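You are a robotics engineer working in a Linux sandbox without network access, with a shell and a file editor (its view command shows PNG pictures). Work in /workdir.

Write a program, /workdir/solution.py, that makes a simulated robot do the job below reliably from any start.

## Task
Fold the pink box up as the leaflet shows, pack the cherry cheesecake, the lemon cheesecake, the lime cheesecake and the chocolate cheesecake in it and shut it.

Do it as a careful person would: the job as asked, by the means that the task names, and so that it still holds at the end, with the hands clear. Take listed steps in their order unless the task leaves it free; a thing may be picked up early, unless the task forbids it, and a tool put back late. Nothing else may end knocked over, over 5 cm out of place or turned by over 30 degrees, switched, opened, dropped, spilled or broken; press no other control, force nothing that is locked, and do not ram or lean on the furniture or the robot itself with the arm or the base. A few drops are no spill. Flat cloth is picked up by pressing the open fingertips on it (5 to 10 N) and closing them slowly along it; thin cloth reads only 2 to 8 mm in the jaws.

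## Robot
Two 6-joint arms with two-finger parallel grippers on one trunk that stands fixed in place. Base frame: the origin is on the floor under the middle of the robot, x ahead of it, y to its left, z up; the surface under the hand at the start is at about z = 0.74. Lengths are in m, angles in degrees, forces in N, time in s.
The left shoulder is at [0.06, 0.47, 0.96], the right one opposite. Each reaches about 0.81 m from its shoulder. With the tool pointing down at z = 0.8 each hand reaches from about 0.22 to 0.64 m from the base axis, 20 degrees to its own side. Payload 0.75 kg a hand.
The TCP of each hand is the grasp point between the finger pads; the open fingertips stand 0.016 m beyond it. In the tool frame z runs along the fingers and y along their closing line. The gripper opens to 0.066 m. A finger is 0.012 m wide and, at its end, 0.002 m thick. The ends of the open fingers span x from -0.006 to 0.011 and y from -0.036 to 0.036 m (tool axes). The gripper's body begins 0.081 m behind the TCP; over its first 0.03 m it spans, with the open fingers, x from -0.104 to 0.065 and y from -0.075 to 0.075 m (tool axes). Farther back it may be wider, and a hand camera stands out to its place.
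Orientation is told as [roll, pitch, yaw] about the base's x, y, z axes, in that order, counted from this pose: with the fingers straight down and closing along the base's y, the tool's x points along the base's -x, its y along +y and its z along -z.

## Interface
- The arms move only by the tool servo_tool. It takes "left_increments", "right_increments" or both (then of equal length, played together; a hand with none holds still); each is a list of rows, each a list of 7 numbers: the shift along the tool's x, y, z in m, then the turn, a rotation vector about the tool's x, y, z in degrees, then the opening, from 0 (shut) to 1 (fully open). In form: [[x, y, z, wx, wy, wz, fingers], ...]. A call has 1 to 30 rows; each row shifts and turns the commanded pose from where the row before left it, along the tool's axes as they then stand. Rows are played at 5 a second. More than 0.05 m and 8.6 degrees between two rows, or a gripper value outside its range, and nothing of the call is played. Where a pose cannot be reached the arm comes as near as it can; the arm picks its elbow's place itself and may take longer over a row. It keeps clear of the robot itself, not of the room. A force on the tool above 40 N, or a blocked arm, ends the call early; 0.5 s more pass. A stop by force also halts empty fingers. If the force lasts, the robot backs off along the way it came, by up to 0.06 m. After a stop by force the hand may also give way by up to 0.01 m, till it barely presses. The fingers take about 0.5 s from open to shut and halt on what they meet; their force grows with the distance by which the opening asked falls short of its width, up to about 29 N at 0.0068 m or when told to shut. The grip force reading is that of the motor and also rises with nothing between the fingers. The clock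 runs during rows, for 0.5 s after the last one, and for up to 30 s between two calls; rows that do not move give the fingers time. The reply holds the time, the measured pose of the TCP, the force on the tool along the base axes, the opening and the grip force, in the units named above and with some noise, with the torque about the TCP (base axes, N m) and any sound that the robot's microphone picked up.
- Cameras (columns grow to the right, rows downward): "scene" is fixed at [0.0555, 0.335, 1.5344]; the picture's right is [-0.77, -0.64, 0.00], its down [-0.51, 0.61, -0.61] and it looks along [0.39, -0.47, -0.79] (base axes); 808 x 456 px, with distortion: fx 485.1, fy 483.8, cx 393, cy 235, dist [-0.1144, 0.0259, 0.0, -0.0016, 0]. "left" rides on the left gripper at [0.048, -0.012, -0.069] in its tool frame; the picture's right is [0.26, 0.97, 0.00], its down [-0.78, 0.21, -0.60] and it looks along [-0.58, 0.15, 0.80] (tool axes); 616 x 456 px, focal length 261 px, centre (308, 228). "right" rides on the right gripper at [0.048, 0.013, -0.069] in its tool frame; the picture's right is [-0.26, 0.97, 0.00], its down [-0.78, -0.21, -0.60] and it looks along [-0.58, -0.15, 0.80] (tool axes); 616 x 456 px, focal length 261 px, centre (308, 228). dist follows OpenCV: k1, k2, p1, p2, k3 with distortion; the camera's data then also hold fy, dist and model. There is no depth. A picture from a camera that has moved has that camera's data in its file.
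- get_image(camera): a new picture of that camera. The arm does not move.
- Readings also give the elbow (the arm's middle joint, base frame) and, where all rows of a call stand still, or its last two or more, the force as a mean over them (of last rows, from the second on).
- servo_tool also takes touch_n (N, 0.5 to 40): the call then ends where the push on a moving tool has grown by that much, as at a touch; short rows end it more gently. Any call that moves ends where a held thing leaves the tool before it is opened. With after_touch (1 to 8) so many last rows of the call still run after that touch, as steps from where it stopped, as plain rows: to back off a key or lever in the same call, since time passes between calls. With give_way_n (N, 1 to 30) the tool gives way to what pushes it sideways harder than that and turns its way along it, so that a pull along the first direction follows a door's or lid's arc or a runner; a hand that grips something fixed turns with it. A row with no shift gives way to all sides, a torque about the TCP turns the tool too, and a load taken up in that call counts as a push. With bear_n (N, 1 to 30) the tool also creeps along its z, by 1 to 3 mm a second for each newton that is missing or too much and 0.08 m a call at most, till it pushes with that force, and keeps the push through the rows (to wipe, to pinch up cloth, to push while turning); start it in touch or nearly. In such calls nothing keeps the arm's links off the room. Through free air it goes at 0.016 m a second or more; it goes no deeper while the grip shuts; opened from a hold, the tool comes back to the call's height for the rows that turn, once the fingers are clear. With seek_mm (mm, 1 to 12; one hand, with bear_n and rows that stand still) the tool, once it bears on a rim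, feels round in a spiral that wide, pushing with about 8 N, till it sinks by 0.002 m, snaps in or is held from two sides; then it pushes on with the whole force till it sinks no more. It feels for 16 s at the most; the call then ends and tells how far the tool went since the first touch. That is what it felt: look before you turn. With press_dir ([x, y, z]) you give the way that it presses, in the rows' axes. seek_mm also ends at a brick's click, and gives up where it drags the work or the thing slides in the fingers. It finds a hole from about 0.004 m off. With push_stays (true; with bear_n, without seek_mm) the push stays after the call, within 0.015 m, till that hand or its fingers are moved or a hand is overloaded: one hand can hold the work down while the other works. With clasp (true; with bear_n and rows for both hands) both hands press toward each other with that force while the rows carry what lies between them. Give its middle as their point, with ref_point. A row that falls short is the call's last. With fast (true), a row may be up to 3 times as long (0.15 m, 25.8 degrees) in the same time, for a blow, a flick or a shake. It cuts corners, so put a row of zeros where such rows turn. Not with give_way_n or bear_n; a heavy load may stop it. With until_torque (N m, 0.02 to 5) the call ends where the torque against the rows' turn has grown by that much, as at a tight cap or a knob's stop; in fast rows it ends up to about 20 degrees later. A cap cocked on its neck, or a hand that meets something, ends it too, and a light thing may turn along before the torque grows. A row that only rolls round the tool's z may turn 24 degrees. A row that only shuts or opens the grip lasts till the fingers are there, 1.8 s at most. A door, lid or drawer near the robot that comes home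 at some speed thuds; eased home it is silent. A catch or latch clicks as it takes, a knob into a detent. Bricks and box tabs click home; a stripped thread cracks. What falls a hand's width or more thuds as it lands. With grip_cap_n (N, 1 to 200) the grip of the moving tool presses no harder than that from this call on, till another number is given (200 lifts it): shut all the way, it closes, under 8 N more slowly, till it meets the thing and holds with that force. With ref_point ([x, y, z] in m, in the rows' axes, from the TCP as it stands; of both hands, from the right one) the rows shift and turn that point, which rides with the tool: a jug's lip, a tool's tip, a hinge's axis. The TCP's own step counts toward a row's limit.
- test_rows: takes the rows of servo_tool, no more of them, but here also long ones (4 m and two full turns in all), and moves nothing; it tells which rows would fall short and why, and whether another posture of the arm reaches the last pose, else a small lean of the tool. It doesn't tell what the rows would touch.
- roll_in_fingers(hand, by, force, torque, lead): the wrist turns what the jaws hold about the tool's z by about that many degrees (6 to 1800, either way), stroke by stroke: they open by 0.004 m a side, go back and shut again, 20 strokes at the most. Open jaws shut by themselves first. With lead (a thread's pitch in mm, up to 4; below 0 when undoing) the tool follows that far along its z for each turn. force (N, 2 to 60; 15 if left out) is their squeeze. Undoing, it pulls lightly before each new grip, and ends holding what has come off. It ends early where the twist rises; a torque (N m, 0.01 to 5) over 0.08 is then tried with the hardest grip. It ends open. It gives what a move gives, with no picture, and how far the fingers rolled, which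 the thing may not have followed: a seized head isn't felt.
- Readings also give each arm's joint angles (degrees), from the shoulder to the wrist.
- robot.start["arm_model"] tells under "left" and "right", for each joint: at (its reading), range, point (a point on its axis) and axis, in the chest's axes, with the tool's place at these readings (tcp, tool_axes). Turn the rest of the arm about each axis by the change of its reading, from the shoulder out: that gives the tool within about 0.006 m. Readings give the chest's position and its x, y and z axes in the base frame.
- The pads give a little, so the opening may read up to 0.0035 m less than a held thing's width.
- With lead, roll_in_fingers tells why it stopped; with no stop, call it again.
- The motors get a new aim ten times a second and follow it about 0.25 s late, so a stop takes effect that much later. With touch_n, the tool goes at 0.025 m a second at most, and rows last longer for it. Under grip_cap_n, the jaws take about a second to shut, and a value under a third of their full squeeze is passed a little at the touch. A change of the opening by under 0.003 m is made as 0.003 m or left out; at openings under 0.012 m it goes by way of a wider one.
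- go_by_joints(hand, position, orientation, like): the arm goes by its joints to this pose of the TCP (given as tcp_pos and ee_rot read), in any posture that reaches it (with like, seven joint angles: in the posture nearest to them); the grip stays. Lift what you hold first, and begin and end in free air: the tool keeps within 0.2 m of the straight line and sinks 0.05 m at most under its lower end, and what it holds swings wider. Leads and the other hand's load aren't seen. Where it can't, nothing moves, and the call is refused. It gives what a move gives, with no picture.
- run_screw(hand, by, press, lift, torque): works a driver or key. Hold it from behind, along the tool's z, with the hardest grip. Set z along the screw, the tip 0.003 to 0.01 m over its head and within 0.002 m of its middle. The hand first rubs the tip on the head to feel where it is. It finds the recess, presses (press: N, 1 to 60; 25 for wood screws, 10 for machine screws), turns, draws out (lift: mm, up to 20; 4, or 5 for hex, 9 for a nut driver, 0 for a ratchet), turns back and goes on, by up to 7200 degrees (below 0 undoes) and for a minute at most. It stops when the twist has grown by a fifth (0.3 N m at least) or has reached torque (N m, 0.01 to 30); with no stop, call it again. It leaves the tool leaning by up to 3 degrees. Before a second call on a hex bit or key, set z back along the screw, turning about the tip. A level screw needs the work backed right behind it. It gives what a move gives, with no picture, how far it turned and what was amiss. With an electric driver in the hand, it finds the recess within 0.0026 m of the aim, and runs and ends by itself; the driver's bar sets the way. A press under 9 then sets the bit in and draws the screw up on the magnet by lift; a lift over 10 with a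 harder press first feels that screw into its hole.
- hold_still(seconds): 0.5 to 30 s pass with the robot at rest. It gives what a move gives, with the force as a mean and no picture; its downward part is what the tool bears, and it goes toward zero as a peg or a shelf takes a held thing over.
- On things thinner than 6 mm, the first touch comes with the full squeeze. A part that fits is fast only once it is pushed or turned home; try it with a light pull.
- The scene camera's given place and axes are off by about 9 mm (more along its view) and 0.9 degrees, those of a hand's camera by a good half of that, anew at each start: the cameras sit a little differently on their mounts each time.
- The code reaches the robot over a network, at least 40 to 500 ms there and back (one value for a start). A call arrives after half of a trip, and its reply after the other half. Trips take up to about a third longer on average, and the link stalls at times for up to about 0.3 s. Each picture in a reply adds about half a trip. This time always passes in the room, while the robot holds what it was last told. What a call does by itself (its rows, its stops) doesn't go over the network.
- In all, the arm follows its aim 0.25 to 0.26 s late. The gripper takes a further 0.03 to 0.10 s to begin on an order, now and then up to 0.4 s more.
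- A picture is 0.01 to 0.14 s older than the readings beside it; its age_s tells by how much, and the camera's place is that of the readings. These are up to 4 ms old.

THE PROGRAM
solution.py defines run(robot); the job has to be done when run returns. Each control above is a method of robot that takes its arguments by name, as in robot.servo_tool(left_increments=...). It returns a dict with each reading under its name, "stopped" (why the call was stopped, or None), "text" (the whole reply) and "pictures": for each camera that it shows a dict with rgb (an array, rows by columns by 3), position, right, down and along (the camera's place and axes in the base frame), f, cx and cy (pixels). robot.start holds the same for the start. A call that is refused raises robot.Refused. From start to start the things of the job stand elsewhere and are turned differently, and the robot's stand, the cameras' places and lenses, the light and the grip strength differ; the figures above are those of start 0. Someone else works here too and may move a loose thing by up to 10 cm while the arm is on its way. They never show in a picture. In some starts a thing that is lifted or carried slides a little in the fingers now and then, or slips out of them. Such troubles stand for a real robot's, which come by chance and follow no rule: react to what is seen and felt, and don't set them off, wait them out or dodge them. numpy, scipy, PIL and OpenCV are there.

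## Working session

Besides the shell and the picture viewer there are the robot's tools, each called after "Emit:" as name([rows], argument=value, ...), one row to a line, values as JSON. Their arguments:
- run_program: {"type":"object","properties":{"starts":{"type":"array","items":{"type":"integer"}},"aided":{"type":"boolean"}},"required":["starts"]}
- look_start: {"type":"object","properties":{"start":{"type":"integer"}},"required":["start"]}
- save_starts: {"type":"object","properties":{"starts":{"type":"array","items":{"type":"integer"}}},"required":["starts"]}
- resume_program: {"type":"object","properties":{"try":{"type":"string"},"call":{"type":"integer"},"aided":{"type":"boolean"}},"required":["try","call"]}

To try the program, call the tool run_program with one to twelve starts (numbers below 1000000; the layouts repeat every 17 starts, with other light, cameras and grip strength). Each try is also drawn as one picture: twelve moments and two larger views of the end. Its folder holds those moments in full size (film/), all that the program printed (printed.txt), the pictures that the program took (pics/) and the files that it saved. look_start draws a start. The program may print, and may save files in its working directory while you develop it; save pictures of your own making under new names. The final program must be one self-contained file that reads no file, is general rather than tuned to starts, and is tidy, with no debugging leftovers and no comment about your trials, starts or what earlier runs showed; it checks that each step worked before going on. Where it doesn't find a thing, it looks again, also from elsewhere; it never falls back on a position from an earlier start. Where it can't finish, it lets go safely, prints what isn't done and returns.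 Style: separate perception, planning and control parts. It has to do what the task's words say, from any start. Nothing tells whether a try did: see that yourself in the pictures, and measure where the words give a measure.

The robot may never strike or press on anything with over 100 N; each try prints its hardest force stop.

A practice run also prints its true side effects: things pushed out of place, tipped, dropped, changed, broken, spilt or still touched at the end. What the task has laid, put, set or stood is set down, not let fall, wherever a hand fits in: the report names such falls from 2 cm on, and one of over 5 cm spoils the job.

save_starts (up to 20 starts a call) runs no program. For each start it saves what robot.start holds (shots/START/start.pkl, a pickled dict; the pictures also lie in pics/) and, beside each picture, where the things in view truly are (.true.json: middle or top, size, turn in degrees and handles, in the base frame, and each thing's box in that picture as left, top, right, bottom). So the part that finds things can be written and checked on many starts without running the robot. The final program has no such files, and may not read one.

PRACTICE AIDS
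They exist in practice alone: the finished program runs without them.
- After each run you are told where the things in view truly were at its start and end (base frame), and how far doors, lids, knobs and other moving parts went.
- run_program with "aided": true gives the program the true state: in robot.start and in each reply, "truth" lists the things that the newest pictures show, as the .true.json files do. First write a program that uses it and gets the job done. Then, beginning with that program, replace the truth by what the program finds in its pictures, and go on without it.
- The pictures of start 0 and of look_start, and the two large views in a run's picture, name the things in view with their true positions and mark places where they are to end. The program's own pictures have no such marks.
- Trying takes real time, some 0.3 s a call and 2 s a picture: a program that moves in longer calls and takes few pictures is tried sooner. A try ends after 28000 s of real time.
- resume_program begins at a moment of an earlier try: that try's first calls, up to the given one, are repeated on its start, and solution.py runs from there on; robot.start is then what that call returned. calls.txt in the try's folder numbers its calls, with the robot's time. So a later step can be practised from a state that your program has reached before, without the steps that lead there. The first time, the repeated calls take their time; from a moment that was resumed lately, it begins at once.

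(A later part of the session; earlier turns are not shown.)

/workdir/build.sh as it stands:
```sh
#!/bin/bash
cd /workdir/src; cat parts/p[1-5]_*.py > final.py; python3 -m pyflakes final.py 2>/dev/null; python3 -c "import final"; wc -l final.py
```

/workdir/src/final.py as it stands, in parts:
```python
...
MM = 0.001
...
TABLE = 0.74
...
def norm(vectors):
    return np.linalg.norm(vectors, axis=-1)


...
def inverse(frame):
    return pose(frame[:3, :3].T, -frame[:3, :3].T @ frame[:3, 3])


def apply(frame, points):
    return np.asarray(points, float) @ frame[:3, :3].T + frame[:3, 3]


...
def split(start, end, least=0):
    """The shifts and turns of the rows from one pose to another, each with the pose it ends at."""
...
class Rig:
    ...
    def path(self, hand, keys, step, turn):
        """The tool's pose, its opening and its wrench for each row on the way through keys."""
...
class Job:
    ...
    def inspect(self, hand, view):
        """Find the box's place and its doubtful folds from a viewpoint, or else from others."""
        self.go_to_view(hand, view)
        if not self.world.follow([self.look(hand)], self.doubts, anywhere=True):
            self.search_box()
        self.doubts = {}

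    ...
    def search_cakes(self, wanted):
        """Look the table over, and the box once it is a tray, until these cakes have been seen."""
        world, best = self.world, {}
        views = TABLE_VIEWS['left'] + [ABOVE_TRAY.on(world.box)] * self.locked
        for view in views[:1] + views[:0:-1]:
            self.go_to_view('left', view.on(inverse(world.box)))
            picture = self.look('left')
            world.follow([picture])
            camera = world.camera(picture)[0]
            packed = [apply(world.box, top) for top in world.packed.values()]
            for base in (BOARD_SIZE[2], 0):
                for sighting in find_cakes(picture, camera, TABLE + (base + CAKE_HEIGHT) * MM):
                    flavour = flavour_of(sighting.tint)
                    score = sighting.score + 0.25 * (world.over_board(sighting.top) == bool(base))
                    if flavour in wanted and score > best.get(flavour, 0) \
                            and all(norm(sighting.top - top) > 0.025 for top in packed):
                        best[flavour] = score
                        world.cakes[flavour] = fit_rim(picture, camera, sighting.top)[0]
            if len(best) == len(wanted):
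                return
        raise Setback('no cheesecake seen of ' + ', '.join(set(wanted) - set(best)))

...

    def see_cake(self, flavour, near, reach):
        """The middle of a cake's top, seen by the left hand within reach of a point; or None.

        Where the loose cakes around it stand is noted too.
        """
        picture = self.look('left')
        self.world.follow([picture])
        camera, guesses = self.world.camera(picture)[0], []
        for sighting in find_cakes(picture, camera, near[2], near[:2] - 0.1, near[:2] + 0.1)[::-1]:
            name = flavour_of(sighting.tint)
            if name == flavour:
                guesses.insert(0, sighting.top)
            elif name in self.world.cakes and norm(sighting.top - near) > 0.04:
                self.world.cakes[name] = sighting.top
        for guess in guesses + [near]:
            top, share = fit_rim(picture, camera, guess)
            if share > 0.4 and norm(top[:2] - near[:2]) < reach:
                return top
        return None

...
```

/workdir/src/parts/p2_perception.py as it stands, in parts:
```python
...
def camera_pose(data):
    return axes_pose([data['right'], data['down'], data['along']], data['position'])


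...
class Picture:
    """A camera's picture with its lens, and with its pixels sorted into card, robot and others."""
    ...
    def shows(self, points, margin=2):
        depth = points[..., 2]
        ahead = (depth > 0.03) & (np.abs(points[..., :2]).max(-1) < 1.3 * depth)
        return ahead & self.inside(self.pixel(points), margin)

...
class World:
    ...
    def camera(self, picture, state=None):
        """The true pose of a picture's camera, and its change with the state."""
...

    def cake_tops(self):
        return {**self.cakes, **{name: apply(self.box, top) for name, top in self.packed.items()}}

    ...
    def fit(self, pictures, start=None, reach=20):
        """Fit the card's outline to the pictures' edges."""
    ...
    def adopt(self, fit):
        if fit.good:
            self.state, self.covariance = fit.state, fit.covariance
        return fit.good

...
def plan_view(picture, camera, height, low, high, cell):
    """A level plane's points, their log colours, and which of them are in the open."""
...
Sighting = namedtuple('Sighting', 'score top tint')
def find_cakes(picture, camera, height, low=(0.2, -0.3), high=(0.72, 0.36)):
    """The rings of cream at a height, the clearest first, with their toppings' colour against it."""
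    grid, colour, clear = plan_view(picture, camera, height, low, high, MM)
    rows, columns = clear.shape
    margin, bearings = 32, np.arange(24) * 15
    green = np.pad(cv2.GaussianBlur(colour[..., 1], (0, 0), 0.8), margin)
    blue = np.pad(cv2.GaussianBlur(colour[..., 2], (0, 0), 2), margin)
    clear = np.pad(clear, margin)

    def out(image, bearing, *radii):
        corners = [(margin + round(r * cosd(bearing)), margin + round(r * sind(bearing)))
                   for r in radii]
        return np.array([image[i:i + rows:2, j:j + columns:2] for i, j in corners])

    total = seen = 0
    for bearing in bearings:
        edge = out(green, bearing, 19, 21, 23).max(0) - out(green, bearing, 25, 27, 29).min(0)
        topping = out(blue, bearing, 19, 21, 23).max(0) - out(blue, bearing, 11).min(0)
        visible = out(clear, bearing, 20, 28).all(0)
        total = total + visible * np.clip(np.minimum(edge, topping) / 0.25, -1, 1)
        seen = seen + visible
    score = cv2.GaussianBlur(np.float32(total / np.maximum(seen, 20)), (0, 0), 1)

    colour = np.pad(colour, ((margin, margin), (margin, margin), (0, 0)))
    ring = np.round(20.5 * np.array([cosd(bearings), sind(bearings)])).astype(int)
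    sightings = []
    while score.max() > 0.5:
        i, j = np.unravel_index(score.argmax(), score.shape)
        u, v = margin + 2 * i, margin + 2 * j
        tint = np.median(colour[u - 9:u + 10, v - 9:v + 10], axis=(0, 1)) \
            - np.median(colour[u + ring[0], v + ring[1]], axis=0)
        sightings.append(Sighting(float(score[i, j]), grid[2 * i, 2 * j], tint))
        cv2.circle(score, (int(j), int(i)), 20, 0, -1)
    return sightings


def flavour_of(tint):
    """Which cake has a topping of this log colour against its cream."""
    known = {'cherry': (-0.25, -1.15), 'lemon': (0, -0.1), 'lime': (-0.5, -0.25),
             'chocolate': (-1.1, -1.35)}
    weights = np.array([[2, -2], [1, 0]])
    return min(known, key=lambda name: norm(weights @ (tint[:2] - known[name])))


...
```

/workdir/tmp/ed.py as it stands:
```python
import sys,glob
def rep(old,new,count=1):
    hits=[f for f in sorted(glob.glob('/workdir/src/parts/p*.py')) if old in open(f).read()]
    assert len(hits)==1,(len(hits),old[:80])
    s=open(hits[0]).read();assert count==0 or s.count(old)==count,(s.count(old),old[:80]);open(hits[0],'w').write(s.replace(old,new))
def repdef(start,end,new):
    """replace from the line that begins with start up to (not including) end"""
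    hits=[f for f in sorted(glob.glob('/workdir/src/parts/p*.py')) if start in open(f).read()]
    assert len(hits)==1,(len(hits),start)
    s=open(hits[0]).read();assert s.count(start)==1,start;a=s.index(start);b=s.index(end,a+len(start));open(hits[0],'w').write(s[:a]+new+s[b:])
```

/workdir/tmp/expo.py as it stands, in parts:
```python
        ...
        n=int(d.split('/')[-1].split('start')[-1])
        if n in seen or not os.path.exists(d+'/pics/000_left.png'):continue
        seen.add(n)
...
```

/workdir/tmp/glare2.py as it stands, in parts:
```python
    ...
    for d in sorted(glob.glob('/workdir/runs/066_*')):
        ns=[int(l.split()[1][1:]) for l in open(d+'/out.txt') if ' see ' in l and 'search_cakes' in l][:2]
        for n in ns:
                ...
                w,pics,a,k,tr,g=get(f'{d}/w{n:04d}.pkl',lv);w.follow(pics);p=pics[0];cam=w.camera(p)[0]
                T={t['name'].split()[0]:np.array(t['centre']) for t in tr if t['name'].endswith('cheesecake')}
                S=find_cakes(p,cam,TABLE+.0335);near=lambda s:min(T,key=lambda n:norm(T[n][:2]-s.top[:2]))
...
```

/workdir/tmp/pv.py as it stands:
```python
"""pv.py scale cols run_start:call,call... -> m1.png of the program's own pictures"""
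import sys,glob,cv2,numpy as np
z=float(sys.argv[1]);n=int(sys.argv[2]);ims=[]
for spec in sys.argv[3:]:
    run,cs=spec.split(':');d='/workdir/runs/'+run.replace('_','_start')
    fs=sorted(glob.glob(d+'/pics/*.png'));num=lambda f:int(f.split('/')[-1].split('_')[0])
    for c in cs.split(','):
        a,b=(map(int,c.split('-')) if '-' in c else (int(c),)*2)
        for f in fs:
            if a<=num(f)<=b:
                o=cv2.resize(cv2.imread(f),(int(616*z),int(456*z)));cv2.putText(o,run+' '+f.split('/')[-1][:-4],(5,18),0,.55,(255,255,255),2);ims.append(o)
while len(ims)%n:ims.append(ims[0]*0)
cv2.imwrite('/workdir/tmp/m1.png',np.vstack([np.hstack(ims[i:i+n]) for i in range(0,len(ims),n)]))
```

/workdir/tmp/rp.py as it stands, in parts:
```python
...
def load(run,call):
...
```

View /workdir/tmp/m1.png

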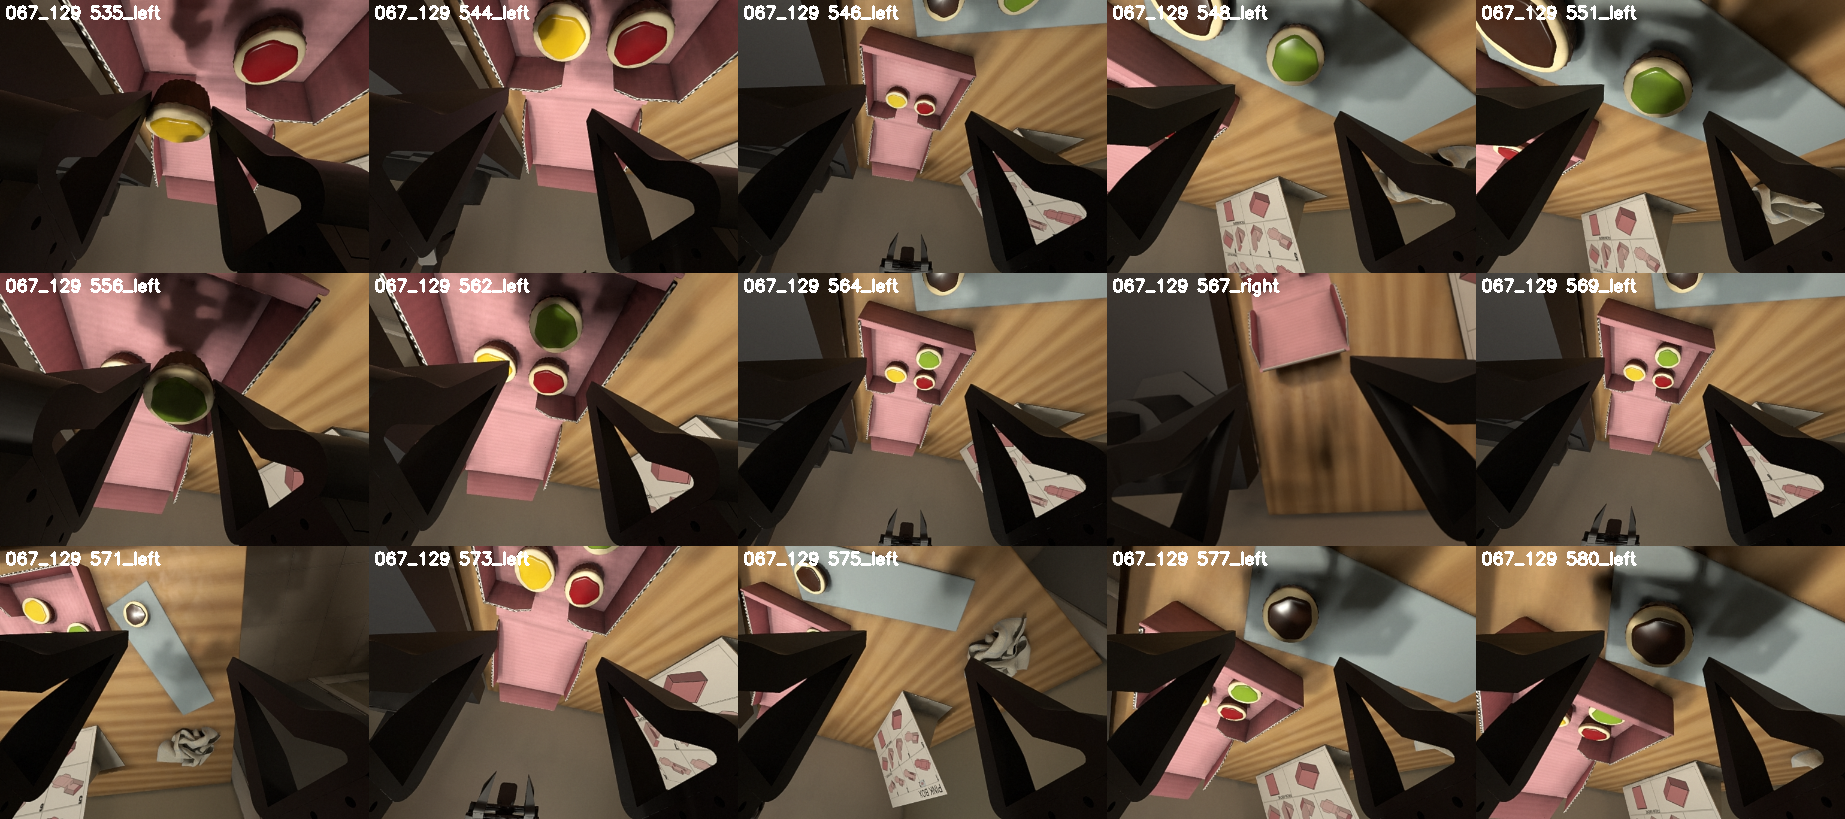

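```bash
cd /workdir/tmp; cat > tints.py <<'EOF'
"""collect sightings with their plan-view patches and the true flavour"""
from rp import *
out=[]
for d in sorted(glob.glob('/workdir/runs/06[1268]_*')):
    if not os.path.exists(d+'/out.txt'):continue
    for l in open(d+'/out.txt'):
        if ' see ' in l and ('search_cakes' in l or 'see_cake' in l):
            n=int(l.split()[1][1:])
            try:w,pics,a,k,tr=load(d.split('/')[-1].replace('_start','_'),n)
            except Exception as e:continue
            w.adopt(w.fit(pics));p=pics[0];cam=w.camera(p)[0]
            T={t['name'].split()[0]:np.array(t['centre']) for t in tr if t['name'].endswith('cheesecake')}
            for name,c in T.items():
                if not p.shows(apply(inverse(cam),c[None]))[0]:continue
                for s in find_cakes(p,cam,c[2]+.0115,c[:2]-.05,c[:2]+.05):
                    if norm(s.top[:2]-c[:2])<.02:
                        _,col,clear=plan_view(p,cam,s.top[2],s.top[:2]-.025,s.top[:2]+.0255,MM)
                        out.append((d[-11:],n,name,s.score,s.tint,col,clear,'search' in l))
pickle.dump(out,open('tints.pkl','wb'));print(len(out))
bad=[o for o in out if flavour_of(o[4])!=o[2]];print(len(bad),[(o[0],o[1],o[2],flavour_of(o[4]),round(o[3],2)) for o in bad][:40])
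EOF
timeout 570 python3 tints.py
```

```text
561
15 [('061_start31', 455, 'lemon', 'lime', 0.64), ('062_start19', 383, 'lemon', 'chocolate', 0.69), ('062_start19', 397, 'lime', 'chocolate', 0.64), ('062_start32', 351, 'cherry', 'lemon', 0.5), ('062_start32', 357, 'lemon', 'chocolate', 0.56), ('062_start32', 373, 'lime', 'chocolate', 0.76), ('062_start40', 345, 'lemon', 'chocolate', 0.75), ('062_start40', 360, 'lime', 'chocolate', 0.68), ('66_start114', 381, 'lime', 'lemon', 0.64), ('066_start36', 422, 'lime', 'chocolate', 0.67), ('066_start36', 448, 'chocolate', 'lemon', 0.5), ('066_start38', 505, 'chocolate', 'lemon', 0.79), ('066_start41', 385, 'lemon', 'chocolate', 0.66), ('066_start41', 407, 'lime', 'chocolate', 0.67), ('066_start41', 481, 'chocolate', 'lemon', 0.52)]
```

```bash
cd /workdir/tmp; cat > tints2.py <<'EOF'
from rp import *
out=pickle.load(open('tints.pkl','rb'));bad=[o for o in out if flavour_of(o[4])!=o[2]]
ims=[]
for o in bad+[None]*(16-len(bad)):
    if o is None:ims.append(ims[0]*0);continue
    im=np.uint8(np.clip(np.exp(o[5])-6,0,255))[...,::-1].copy();im[~o[6]]=im[~o[6]]//2+np.uint8([100,0,0]);im=cv2.resize(im,(204,204),interpolation=0);cv2.putText(im,o[2][:4]+'>'+flavour_of(o[4])[:4],(3,14),0,.5,(0,255,0),1);ims.append(im)
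cv2.imwrite('m1.png',np.vstack([np.hstack(ims[i:i+8]) for i in(0,8)]))
x,y=np.meshgrid(np.arange(-25,26),np.arange(-25,26),indexing='ij');r=np.hypot(x,y)
known={'cherry':(-0.25,-1.15),'lemon':(0,-0.1),'lime':(-0.5,-0.25),'chocolate':(-1.1,-1.35)};W=np.array([[2,-2],[1,0]])
def ev(name,fn):
    res=[(o,fn(o[5],o[6])) for o in out];use=[(o,t) for o,t in res if t is not None];m=[]
    for o,t in use:
        d={k:norm(W@(t[:2]-v)) for k,v in known.items()};m.append(min(v for k,v in d.items() if k!=o[2])-d[o[2]])
    m=np.array(m);print(name,'used',len(use),'wrong',(m<0).sum(),'thin',(m<.25).sum(),[(use[i][0][0][-7:],use[i][0][1],use[i][0][2][:3],round(m[i],2)) for i in np.argsort(m)[:6]])
    return use
def mk(R,q,share):
    def fn(c,cl):
        top,ring=(r<R)&cl,(np.abs(r-20.5)<.8)&cl
        if top.sum()<share*(r<R).sum() or ring.sum()<20:return None
        return np.percentile(c[top],q,axis=0)-np.median(c[ring],axis=0)
    return fn
for R,q,sh in((10,50,.01),(10,50,.5),(14,50,.5),(14,35,.5),(14,35,.3),(14,25,.5)):use=ev((R,q,sh),mk(R,q,sh))
use=ev('',mk(14,35,.5))
for k in known:
    t=np.array([t for o,t in use if o[2]==k]);print(k,len(t),np.percentile(t[:,:2]@W.T,[0,5,50,95,100],axis=0).T.round(2).tolist(),np.median(t,0).round(2))
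EOF
python3 tints2.py
```

```text
(10, 50, 0.01) used 558 wrong 2 thin 11 [('start32', 351, 'che', np.float64(-1.34)), ('start31', 455, 'lem', np.float64(-0.05)), ('start38', 505, 'cho', np.float64(0.01)), ('start31', 483, 'cho', np.float64(0.09)), ('start35', 503, 'lim', np.float64(0.12)), ('start32', 11, 'lim', np.float64(0.14))]
(10, 50, 0.5) used 541 wrong 2 thin 11 [('start32', 351, 'che', np.float64(-1.34)), ('start31', 455, 'lem', np.float64(-0.05)), ('start38', 505, 'cho', np.float64(0.01)), ('start31', 483, 'cho', np.float64(0.09)), ('start35', 503, 'lim', np.float64(0.12)), ('start32', 11, 'lim', np.float64(0.14))]
(14, 50, 0.5) used 542 wrong 3 thin 15 [('start32', 351, 'che', np.float64(-1.0)), ('start31', 455, 'lem', np.float64(-0.06)), ('start35', 503, 'lim', np.float64(-0.03)), ('start18', 350, 'lim', np.float64(0.07)), ('start32', 11, 'lim', np.float64(0.15)), ('start24', 13, 'lim', np.float64(0.16))]
(14, 35, 0.5) used 542 wrong 2 thin 11 [('start32', 351, 'che', np.float64(-0.48)), ('start31', 455, 'lem', np.float64(-0.18)), ('start35', 503, 'lim', np.float64(0.02)), ('start32', 11, 'lim', np.float64(0.15)), ('start19', 381, 'lim', np.float64(0.19)), ('start36', 400, 'lim', np.float64(0.19))]
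(14, 35, 0.3) used 553 wrong 2 thin 11 [('start32', 351, 'che', np.float64(-0.48)), ('start31', 455, 'lem', np.float64(-0.18)), ('start35', 503, 'lim', np.float64(0.02)), ('start32', 11, 'lim', np.float64(0.15)), ('start19', 381, 'lim', np.float64(0.19)), ('start36', 400, 'lim', np.float64(0.19))]
(14, 25, 0.5) used 542 wrong 1 thin 10 [('start31', 455, 'lem', np.float64(-0.26)), ('start32', 351, 'che', np.float64(0.0)), ('start35', 503, 'lim', np.float64(0.11)), ('start41', 497, 'lim', np.float64(0.11)), ('start32', 11, 'lim', np.float64(0.15)), ('start22', 458, 'lim', np.float64(0.15))]
 used 542 wrong 2 thin 11 [('start32', 351, 'che', np.float64(-0.48)), ('start31', 455, 'lem', np.float64(-0.18)), ('start35', 503, 'lim', np.float64(0.02)), ('start32', 11, 'lim', np.float64(0.15)), ('start19', 381, 'lim', np.float64(0.19)), ('start36', 400, 'lim', np.float64(0.19))]
cherry 119 [[0.73, 2.17, 2.56, 2.81, 3.12], [-1.13, -0.8, -0.44, -0.29, 0.03]] [-0.44 -1.74 -1.48]
lemon 123 [[0.0, 0.09, 0.22, 0.29, 0.49], [-0.69, -0.22, -0.0, 0.28, 0.45]] [-0.   -0.1  -1.43]
lime 155 [[-0.72, -0.6, -0.5, -0.32, -0.03], [-1.25, -0.88, -0.48, -0.25, -0.15]] [-0.48 -0.24 -1.18]
chocolate 145 [[0.33, 0.42, 0.66, 0.79, 0.82], [-1.75, -1.63, -1.15, -0.98, -0.8]] [-1.15 -1.5  -1.58]
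```

View /workdir/tmp/m1.png

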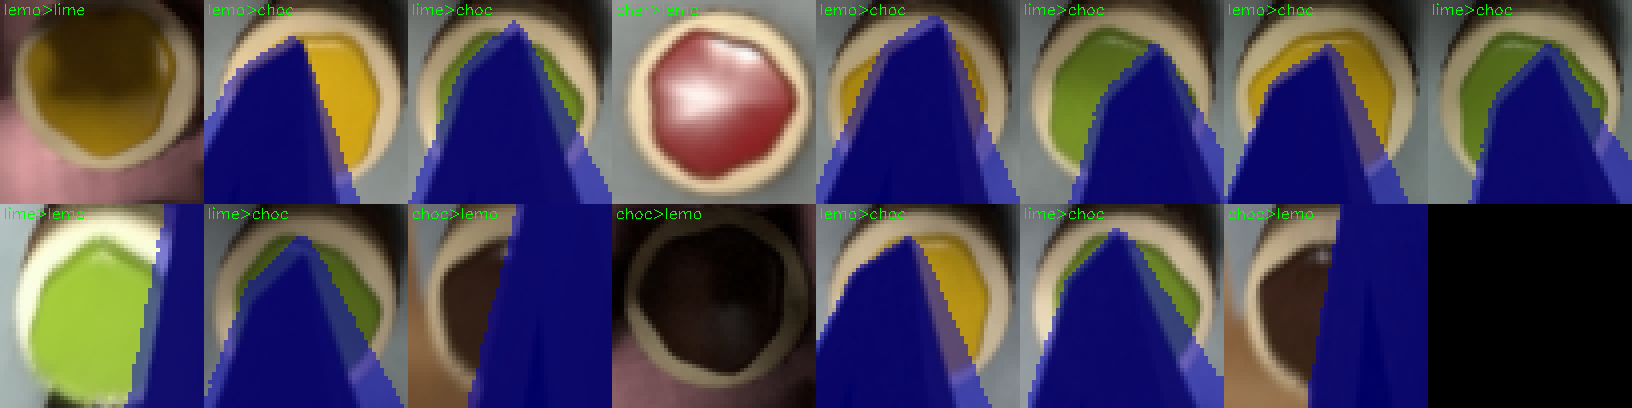

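```bash
cd /workdir/tmp; cat >> tints2.py <<'EOF'
print()
for W in(np.array([[2,-2],[1,0]]),np.array([[3,-3],[1,0]])):
  for known in({'cherry':(-0.25,-1.15),'lemon':(0,-0.1),'lime':(-0.5,-0.25),'chocolate':(-1.1,-1.35)},{'cherry':(-0.3,-1.15),'lemon':(-.1,-0.2),'lime':(-0.5,-0.27),'chocolate':(-1.15,-1.4)}):
    for a in((14,25,.4),(14,20,.4)):ev(a,mk(*a))
EOF
python3 tints2.py | tail -8 | sed 's/np.float64//g' | cut -c1-230
```

```text
(14, 25, 0.4) used 548 wrong 1 thin 10 [('start31', 455, 'lem', (-0.26)), ('start32', 351, 'che', (0.0)), ('start35', 503, 'lim', (0.11)), ('start41', 497, 'lim', (0.11)), ('start32', 11, 'lim', (0.15)), ('start22', 458, 'lim', (0
(14, 20, 0.4) used 548 wrong 2 thin 11 [('start31', 455, 'lem', (-0.3)), ('tart111', 380, 'lem', (-0.01)), ('start27', 446, 'lem', (0.03)), ('start41', 497, 'lim', (0.1)), ('start35', 503, 'lim', (0.11)), ('start22', 458, 'lim', (
(14, 25, 0.4) used 548 wrong 1 thin 11 [('start31', 455, 'lem', (-0.14)), ('start35', 503, 'lim', (0.06)), ('start32', 351, 'che', (0.07)), ('start41', 497, 'lim', (0.1)), ('start22', 458, 'lim', (0.15)), ('start32', 11, 'lim', (0
(14, 20, 0.4) used 548 wrong 1 thin 11 [('start31', 455, 'lem', (-0.17)), ('start35', 503, 'lim', (0.07)), ('start41', 497, 'lim', (0.09)), ('tart111', 380, 'lem', (0.13)), ('start22', 458, 'lim', (0.13)), ('start32', 11, 'lim', (
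(14, 25, 0.4) used 548 wrong 3 thin 4 [('start32', 351, 'che', (-0.22)), ('start31', 455, 'lem', (-0.08)), ('start35', 503, 'lim', (-0.05)), ('tart111', 380, 'lem', (0.24)), ('start41', 423, 'lem', (0.28)), ('start27', 446, 'lem',
(14, 20, 0.4) used 548 wrong 2 thin 6 [('start31', 455, 'lem', (-0.12)), ('start35', 503, 'lim', (-0.06)), ('tart111', 380, 'lem', (0.04)), ('start27', 446, 'lem', (0.08)), ('start37', 383, 'lem', (0.24)), ('start41', 423, 'lem', 
(14, 25, 0.4) used 548 wrong 2 thin 3 [('start35', 503, 'lim', (-0.07)), ('start32', 351, 'che', (-0.03)), ('start31', 455, 'lem', (0.03)), ('start32', 11, 'lim', (0.37)), ('tart111', 380, 'lem', (0.39)), ('start18', 350, 'lim', (
(14, 20, 0.4) used 548 wrong 2 thin 4 [('start35', 503, 'lim', (-0.08)), ('start31', 455, 'lem', (-0.0)), ('tart111', 380, 'lem', (0.18)), ('start27', 446, 'lem', (0.22)), ('start32', 11, 'lim', (0.37)), ('start41', 423, 'lem', (0
```

```bash
cd /workdir/tmp; cat > e69.py <<'EOF'
from ed import *
repdef('''    colour = np.pad(colour, ((margin, margin), (margin, margin), (0, 0)))
''','''def flavour_of(tint):''','''    colour = np.pad(colour, ((margin, margin), (margin, margin), (0, 0)))
    radius = np.hypot(*np.ogrid[-margin:margin + 1, -margin:margin + 1])
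    middle, ring, sightings = radius < 14, np.abs(radius - 20.5) < 0.8, []
    while score.max() > 0.5:
        i, j = np.unravel_index(score.argmax(), score.shape)
        patch = np.s_[2 * i:2 * (i + margin) + 1, 2 * j:2 * (j + margin) + 1]
        topping, cream = (colour[patch][part & clear[patch]] for part in (middle, ring))
        if len(topping) > 0.4 * middle.sum() and len(cream) > 20:
            tint = np.percentile(topping, 25, axis=0) - np.median(cream, axis=0)   # past its gloss
            sightings.append(Sighting(float(score[i, j]), grid[2 * i, 2 * j], tint))
        cv2.circle(score, (int(j), int(i)), 20, 0, -1)
    return sightings


''')
rep('''    known = {'cherry': (-0.25, -1.15), 'lemon': (0, -0.1), 'lime': (-0.5, -0.25),
             'chocolate': (-1.1, -1.35)}''','''    known = {'cherry': (-0.3, -1.15), 'lemon': (-0.1, -0.2), 'lime': (-0.5, -0.27),
             'chocolate': (-1.15, -1.4)}''')
rep('''    def cake_tops(self):
''','''    def is_packed(self, top):
        return any(norm(apply(self.box, packed) - top) < 0.025 for packed in self.packed.values())

    def cake_tops(self):
''')
rep('''            packed = [apply(world.box, top) for top in world.packed.values()]
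''','')
rep('''                            and all(norm(sighting.top - top) > 0.025 for top in packed):''','''                            and not world.is_packed(sighting.top):''')
rep('''            elif name in self.world.cakes and norm(sighting.top - near) > 0.04:
''','''            elif name in self.world.cakes and norm(sighting.top - near) > 0.04 \\
                    and not self.world.is_packed(sighting.top):
''')
EOF
python3 e69.py; cd ..; ./build.sh; python3 tmp/pv.py 0.6 5 067_121:460-471 067_117:446-480
```

```text
2704 final.py
```

View /workdir/tmp/m1.png

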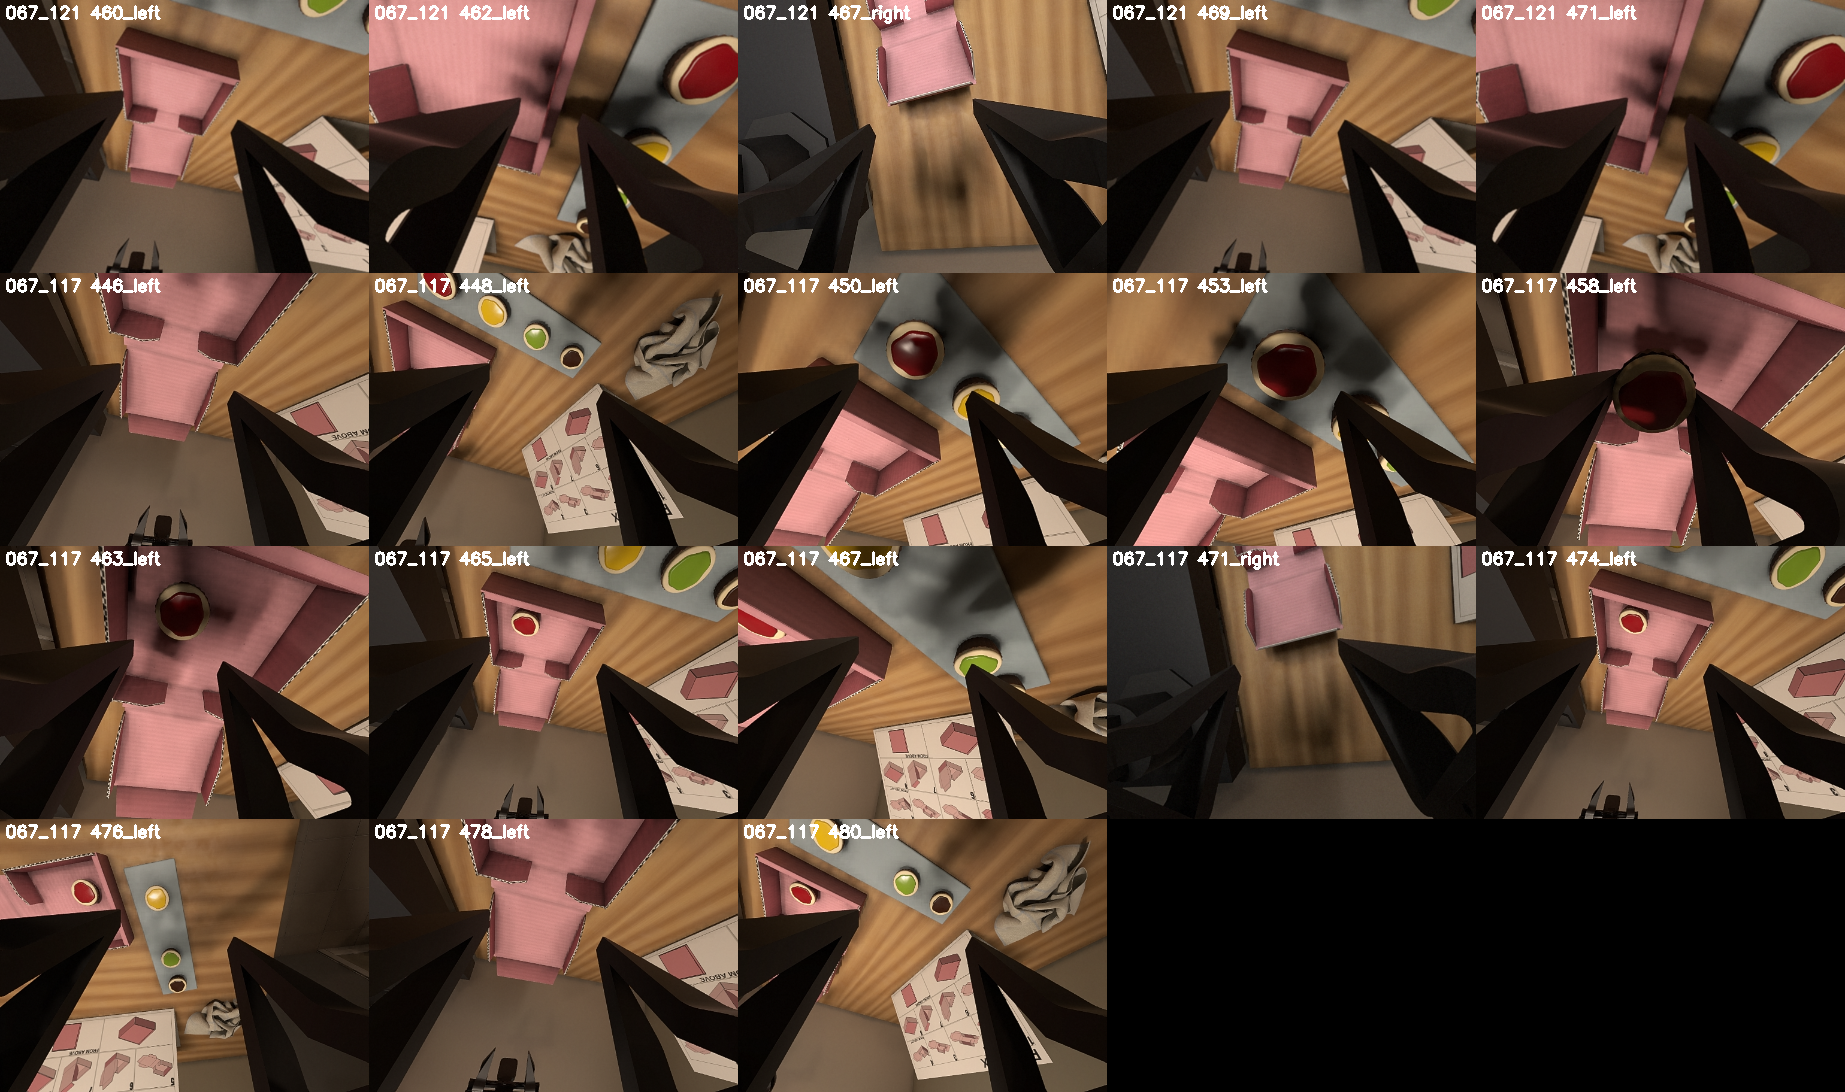

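```bash
cd /workdir/tmp; sed -n 76,101p ../src/parts/p3_planning.py; cat > gloss.py <<'EOF'
from rp import *
import inspect
from glare2 import bright
src=inspect.getsource(F.find_cakes).replace('> 0.5:','> 0.3:')
def variant(*pairs):
    s=src
    for a,b in pairs:assert a in s;s=s.replace(a,b)
    ns=dict(vars(F));exec(s,ns);return ns['find_cakes']
V={'now':variant(),'r3':variant(('bearing, 11)','bearing, 8, 11, 14)')),
 'r3s':variant(('bearing, 11)','bearing, 8, 11, 14)'),('(0, 0), 2)','(0, 0), 1.3)')),
 'r2s':variant(('bearing, 11)','bearing, 11, 14)'),('(0, 0), 2)','(0, 0), 1.3)')),
 'r2s+':variant(('bearing, 11)','bearing, 11, 14)'),('(0, 0), 2)','(0, 0), 1.3)'),('/ 0.25, -1, 1)','/ 0.2, -1, 1)'))}
def raw(f):
    d=json.load(open(f[:-4]+'.json'));d['rgb']=cv2.imread(f)[...,::-1];p=Picture('left',d);p.robot=np.float32(cv2.dilate(np.uint8(cv2.morphologyEx(np.uint8(p.colour[...,0]<45),cv2.MORPH_OPEN,np.ones((45,45)))),np.ones((5,5))));return p,camera_pose(d)
if sys.argv[1]=='raw':
  for f in('067_start117/pics/444','067_start117/pics/476','067_start129/pics/571','067_start128/pics/616'):
    p,cam=raw('/workdir/runs/'+f+'_left.png')
    for k,fn in V.items():print(f[9:],k,[(flavour_of(s.tint)[:3],round(s.score,2)) for s in fn(p,cam,TABLE+.0335)])
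else:
  R={k:([],[]) for k in V}
  for d in sorted(glob.glob('/workdir/runs/06[126]_*')):
    for n in [int(l.split()[1][1:]) for l in open(d+'/out.txt') if ' see ' in l and 'search_cakes' in l]:
        try:w,pics,a,k,tr=load(d.split('/')[-1].replace('_start','_'),n)
        except Exception:continue
        w.adopt(w.fit(pics));p=pics[0];cam=w.camera(p)[0];T=[np.array(t['centre']) for t in tr if t['name'].endswith('cheesecake')]
        for k,fn in V.items():
            for s in fn(p,cam,TABLE+.0335):R[k][int(min([9]+[norm(c[:2]-s.top[:2]) for c in T])>.03)].append(s.score)
  for k,(t,f) in R.items():t=np.array(t);print(k,'true',len(t),'>.5',(t>.5).sum(),'p2,p10',np.percentile(t,[2,10]).round(2),'false',np.sort(f)[::-1][:8].round(2))
EOF
python3 gloss.py raw; timeout 500 python3 gloss.py all
```

```text
# Viewpoints in the box frame, and in the base frame.
ABOVE_BASE = leaning((0, 60, 170), 0, -90, width=OPEN)
ABOVE_FRONT = leaning((0, -68, 170), 0, -90, width=OPEN)
ABOVE_LID = leaning((0, 300, 260), -31, width=OPEN)
BEFORE_FRONT = leaning((0, -135, 180), 22, width=OPEN)
ABOVE_TRAY = leaning((0, 0, 150), 30, width=OPEN)
TABLE_VIEWS = {
    'left': [leaning(point, tilt, heading, width=OPEN) for point, tilt, heading in (
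        ((310, 100, 1005), -10, -20), ((400, 220, 1005), 0, -110), ((400, 180, 1000), -10, -70),
        ((450, 140, 990), 10, -70))],
    'right': [leaning(point, tilt, heading, width=OPEN) for point, tilt, heading in (
        ((400, -340, 1005), -10, 90), ((300, -220, 1005), -10, 20), ((400, -200, 1005), 0, 70))]}
LEFT_PARK = leaning((360, 190, 930), 20, -60, width=OPEN)


class Crease:
    """The pinch that raises a panel from a parent that lies flat.

    One finger stands on the parent, inset from the hinge. The other takes the panel's free edge.
    The jaws close while the hand rolls inward about the standing finger.
    """

    FLAT = 5                                 # up to this angle a panel is taken from the table
    LIFTING_PRESS, BENDING_PRESS = 21, 14    # newtons on the standing finger
    MOST_ROLL, BENDING_ROLL = 44, 32
117/pics/444 now [('cho', 0.94), ('lim', 0.93), ('lem', 0.91), ('lem', 0.5), ('cho', 0.43), ('cho', 0.35), ('lem', 0.3)]
117/pics/444 r3 [('lem', 0.96), ('cho', 0.95), ('lim', 0.93), ('lem', 0.7), ('lim', 0.56), ('cho', 0.39), ('lim', 0.36), ('cho', 0.34), ('cho', 0.33), ('lem', 0.31), ('lem', 0.31)]
117/pics/444 r3s [('lem', 0.97), ('cho', 0.95), ('lim', 0.93), ('lem', 0.8), ('lim', 0.55), ('cho', 0.38), ('lim', 0.35), ('cho', 0.34), ('cho', 0.33), ('lem', 0.31), ('lem', 0.3)]
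117/pics/444 r2s [('cho', 0.94), ('lim', 0.93), ('lem', 0.92), ('lem', 0.78), ('cho', 0.42), ('cho', 0.35), ('lem', 0.3)]
117/pics/444 r2s+ [('lim', 0.96), ('cho', 0.95), ('lem', 0.93), ('lem', 0.8), ('cho', 0.46), ('cho', 0.37), ('lem', 0.31), ('cho', 0.3)]
117/pics/476 now [('cho', 0.94), ('lim', 0.94), ('che', 0.92), ('lem', 0.46), ('cho', 0.42), ('lim', 0.35), ('lem', 0.32), ('cho', 0.31)]
117/pics/476 r3 [('cho', 0.95), ('lim', 0.94), ('che', 0.92), ('lem', 0.66), ('lim', 0.56), ('lim', 0.37), ('cho', 0.37), ('lim', 0.34), ('cho', 0.34), ('cho', 0.32), ('lem', 0.3)]
117/pics/476 r3s [('cho', 0.95), ('lim', 0.94), ('che', 0.92), ('lem', 0.73), ('lim', 0.55), ('lim', 0.37), ('cho', 0.36), ('lim', 0.34), ('cho', 0.33), ('cho', 0.31)]
117/pics/476 r2s [('cho', 0.95), ('lim', 0.94), ('che', 0.92), ('lem', 0.73), ('cho', 0.41), ('lim', 0.34), ('lem', 0.33), ('cho', 0.3)]
117/pics/476 r2s+ [('lim', 0.96), ('cho', 0.95), ('che', 0.93), ('lem', 0.74), ('cho', 0.45), ('lim', 0.39), ('lem', 0.33), ('cho', 0.32)]
129/pics/571 now [('lem', 0.88), ('cho', 0.48), ('lim', 0.41), ('cho', 0.31), ('cho', 0.31), ('lem', 0.3)]
129/pics/571 r3 [('lem', 0.92), ('cho', 0.59), ('cho', 0.57), ('cho', 0.42), ('cho', 0.33), ('lem', 0.33), ('lem', 0.3)]
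129/pics/571 r3s [('lem', 0.92), ('lem', 0.67), ('cho', 0.55), ('cho', 0.43), ('cho', 0.33), ('lem', 0.32), ('lem', 0.31)]
129/pics/571 r2s [('lem', 0.9), ('lem', 0.67), ('lim', 0.4), ('cho', 0.34), ('lem', 0.31)]
129/pics/571 r2s+ [('lem', 0.9), ('lem', 0.7), ('lim', 0.43), ('cho', 0.35), ('lem', 0.32)]
128/pics/616 now [('che', 0.85), ('cho', 0.84), ('lem', 0.81), ('lim', 0.77), ('lim', 0.36), ('lim', 0.31)]
128/pics/616 r3 [('che', 0.85), ('cho', 0.84), ('lem', 0.82), ('lim', 0.78), ('lim', 0.57), ('lim', 0.35)]
128/pics/616 r3s [('che', 0.85), ('cho', 0.84), ('lem', 0.82), ('lim', 0.78), ('lim', 0.57), ('lim', 0.36)]
128/pics/616 r2s [('che', 0.85), ('cho', 0.84), ('lem', 0.82), ('lim', 0.77), ('lim', 0.35), ('lim', 0.34)]
128/pics/616 r2s+ [('cho', 0.89), ('lem', 0.89), ('che', 0.87), ('lim', 0.86), ('lim', 0.37), ('lim', 0.35)]
now true 254 >.5 226 p2,p10 [0.35 0.48] false [0.47 0.47 0.46 0.46 0.46 0.46 0.45 0.45]
r3 true 258 >.5 252 p2,p10 [0.48 0.62] false [0.61 0.6  0.59 0.59 0.59 0.59 0.59 0.59]
r3s true 258 >.5 253 p2,p10 [0.51 0.68] false [0.59 0.58 0.58 0.58 0.58 0.58 0.58 0.58]
r2s true 258 >.5 248 p2,p10 [0.47 0.67] false [0.46 0.46 0.46 0.46 0.45 0.45 0.45 0.45]
r2s+ true 258 >.5 249 p2,p10 [0.49 0.69] false [0.48 0.48 0.48 0.47 0.47 0.47 0.47 0.46]
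```

```bash
cd /workdir/tmp; cat > e70.py <<'EOF'
from ed import *
rep('cv2.GaussianBlur(colour[..., 2], (0, 0), 2), margin)','cv2.GaussianBlur(colour[..., 2], (0, 0), 1.3), margin)')
rep('out(blue, bearing, 11).min(0)','out(blue, bearing, 11, 14).min(0)')
EOF
python3 e70.py; cd ..; ./build.sh; cd tmp; cat >> tints.py <<'EOF'
def raw(f):
    d=json.load(open(f[:-4]+'.json'));d['rgb']=cv2.imread(f)[...,::-1];p=Picture('left',d);p.robot=np.zeros(p.light.shape,np.float32);return p,camera_pose(d)
for f,names in(('067_start117/pics/444',('chocolate','lime','lemon','cherry')),('067_start129/pics/571',('lemon','chocolate'))):
    p,cam=raw('/workdir/runs/'+f+'_left.png');S=find_cakes(p,cam,TABLE+.0335);print([(flavour_of(s.tint),round(s.score,2)) for s in S])
    for s,name in list(zip(S,names))[-1:]:
        _,col,clear=plan_view(p,cam,s.top[2],s.top[:2]-.025,s.top[:2]+.0255,MM);out.append((f[:12],0,name,s.score,s.tint,col,clear,True))
pickle.dump(out,open('tints.pkl','wb'))
EOF
timeout 500 python3 tints.py; head -18 tints2.py > tints3.py; cat >> tints3.py <<'EOF'
known={'cherry':(-0.3,-1.15),'lemon':(-.1,-0.2),'lime':(-0.5,-0.27),'chocolate':(-1.15,-1.4)}
def mk(R,q,mode):
    def fn(c,cl):
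        top,ring=(r<R)&cl,(np.abs(r-20.5)<.8)&cl
        if top.sum()<.4*(r<R).sum() or ring.sum()<20:return None
        t=c[top]-np.median(c[ring],axis=0)
        if mode=='p':return np.percentile(t,q,axis=0)
        key=t[:,2]-{'sat':1,'half':.5}[mode]*t[:,:2].max(1)
        return np.median(t[key<=np.percentile(key,q)],axis=0)
    return fn
for a in((14,25,'p'),(15,15,'p'),(15,25,'sat'),(15,12,'sat'),(15,25,'half'),(15,12,'half'),(16,12,'half')):use=ev(a,mk(*a))
for o,t in use:
    if o[1]==0:print(o[2],t.round(2),o[4].round(2))
for k in known:print(k,np.percentile([o[4][2] for o in out if o[2]==k],[50,90,97,100]).round(2))
EOF
python3 tints3.py | sed 's/np.float64//g' | cut -c1-240
```

```text
2704 final.py
572
14 [('061_start31', 455, 'lemon', 'chocolate', 0.63), ('062_start19', 9, 'cherry', 'lemon', 0.75), ('062_start19', 377, 'cherry', 'lemon', 0.76), ('062_start22', 9, 'cherry', 'lemon', 0.64), ('062_start22', 404, 'cherry', 'lemon', 0.61), ('062_start27', 9, 'chocolate', 'lemon', 0.63), ('062_start27', 406, 'chocolate', 'lemon', 0.68), ('062_start27', 446, 'lemon', 'chocolate', 0.77), ('066_start36', 9, 'cherry', 'lemon', 0.75), ('066_start36', 396, 'cherry', 'lemon', 0.75), ('066_start41', 353, 'cherry', 'lemon', 0.51), ('066_start44', 9, 'chocolate', 'lemon', 0.65), ('066_start44', 461, 'chocolate', 'lemon', 0.66), ('066_start44', 511, 'chocolate', 'lemon', 0.68)]
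[('chocolate', 0.94), ('lime', 0.93), ('lemon', 0.92), ('lemon', 0.78)]
[('lemon', 0.9), ('lemon', 0.67)]
(14, 25, 'p') used 574 wrong 16 thin 20 [('start19', 9, 'che', (-0.47)), ('tart117', 0, 'che', (-0.44)), ('start19', 377, 'che', (-0.36)), ('start44', 461, 'cho', (-0.33)), ('start41', 353, 'che', (-0.32)), ('start27', 9, 'cho', (-0.25))]
(15, 15, 'p') used 574 wrong 3 thin 14 [('start27', 446, 'lem', (-0.33)), ('start31', 455, 'lem', (-0.22)), ('tart111', 380, 'lem', (-0.13)), ('start44', 461, 'cho', (0.05)), ('start41', 497, 'lim', (0.06)), ('start35', 503, 'lim', (0.06))]
(15, 25, 'sat') used 574 wrong 0 thin 9 [('start38', 505, 'cho', (0.04)), ('start44', 461, 'cho', (0.1)), ('start35', 503, 'lim', (0.13)), ('start44', 9, 'cho', (0.19)), ('start27', 9, 'cho', (0.2)), ('start31', 455, 'lem', (0.2))]
(15, 12, 'sat') used 574 wrong 0 thin 7 [('start38', 505, 'cho', (0.05)), ('start38', 462, 'lem', (0.08)), ('start35', 503, 'lim', (0.13)), ('start22', 458, 'lim', (0.17)), ('start18', 348, 'lem', (0.21)), ('start31', 455, 'lem', (0.24))]
(15, 25, 'half') used 574 wrong 2 thin 16 [('start31', 455, 'lem', (-0.17)), ('start27', 446, 'lem', (-0.02)), ('start41', 497, 'lim', (0.05)), ('start44', 461, 'cho', (0.1)), ('start37', 383, 'lem', (0.1)), ('tart111', 380, 'lem', (0.12))]
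(15, 12, 'half') used 574 wrong 4 thin 18 [('tart111', 380, 'lem', (-0.21)), ('start31', 455, 'lem', (-0.17)), ('start38', 462, 'lem', (-0.13)), ('start37', 383, 'lem', (-0.08)), ('start41', 497, 'lim', (0.03)), ('start44', 532, 'lem', (0.0
(16, 12, 'half') used 574 wrong 6 thin 19 [('tart111', 380, 'lem', (-0.28)), ('start38', 462, 'lem', (-0.21)), ('start31', 455, 'lem', (-0.17)), ('start37', 383, 'lem', (-0.09)), ('start27', 446, 'lem', (-0.05)), ('start44', 532, 'lem', (-0
cherry [-0.46 -1.35 -1.16] [-0.28 -0.64 -0.49]
chocolate [-0.91 -1.09 -1.06] [-0.65 -0.75 -0.64]
cherry [-1.49 -1.16 -0.51 -0.39]
lemon [-1.5  -1.16 -0.95 -0.9 ]
lime [-1.21 -1.05 -0.82 -0.49]
chocolate [-1.63 -1.39 -0.61 -0.43]
```

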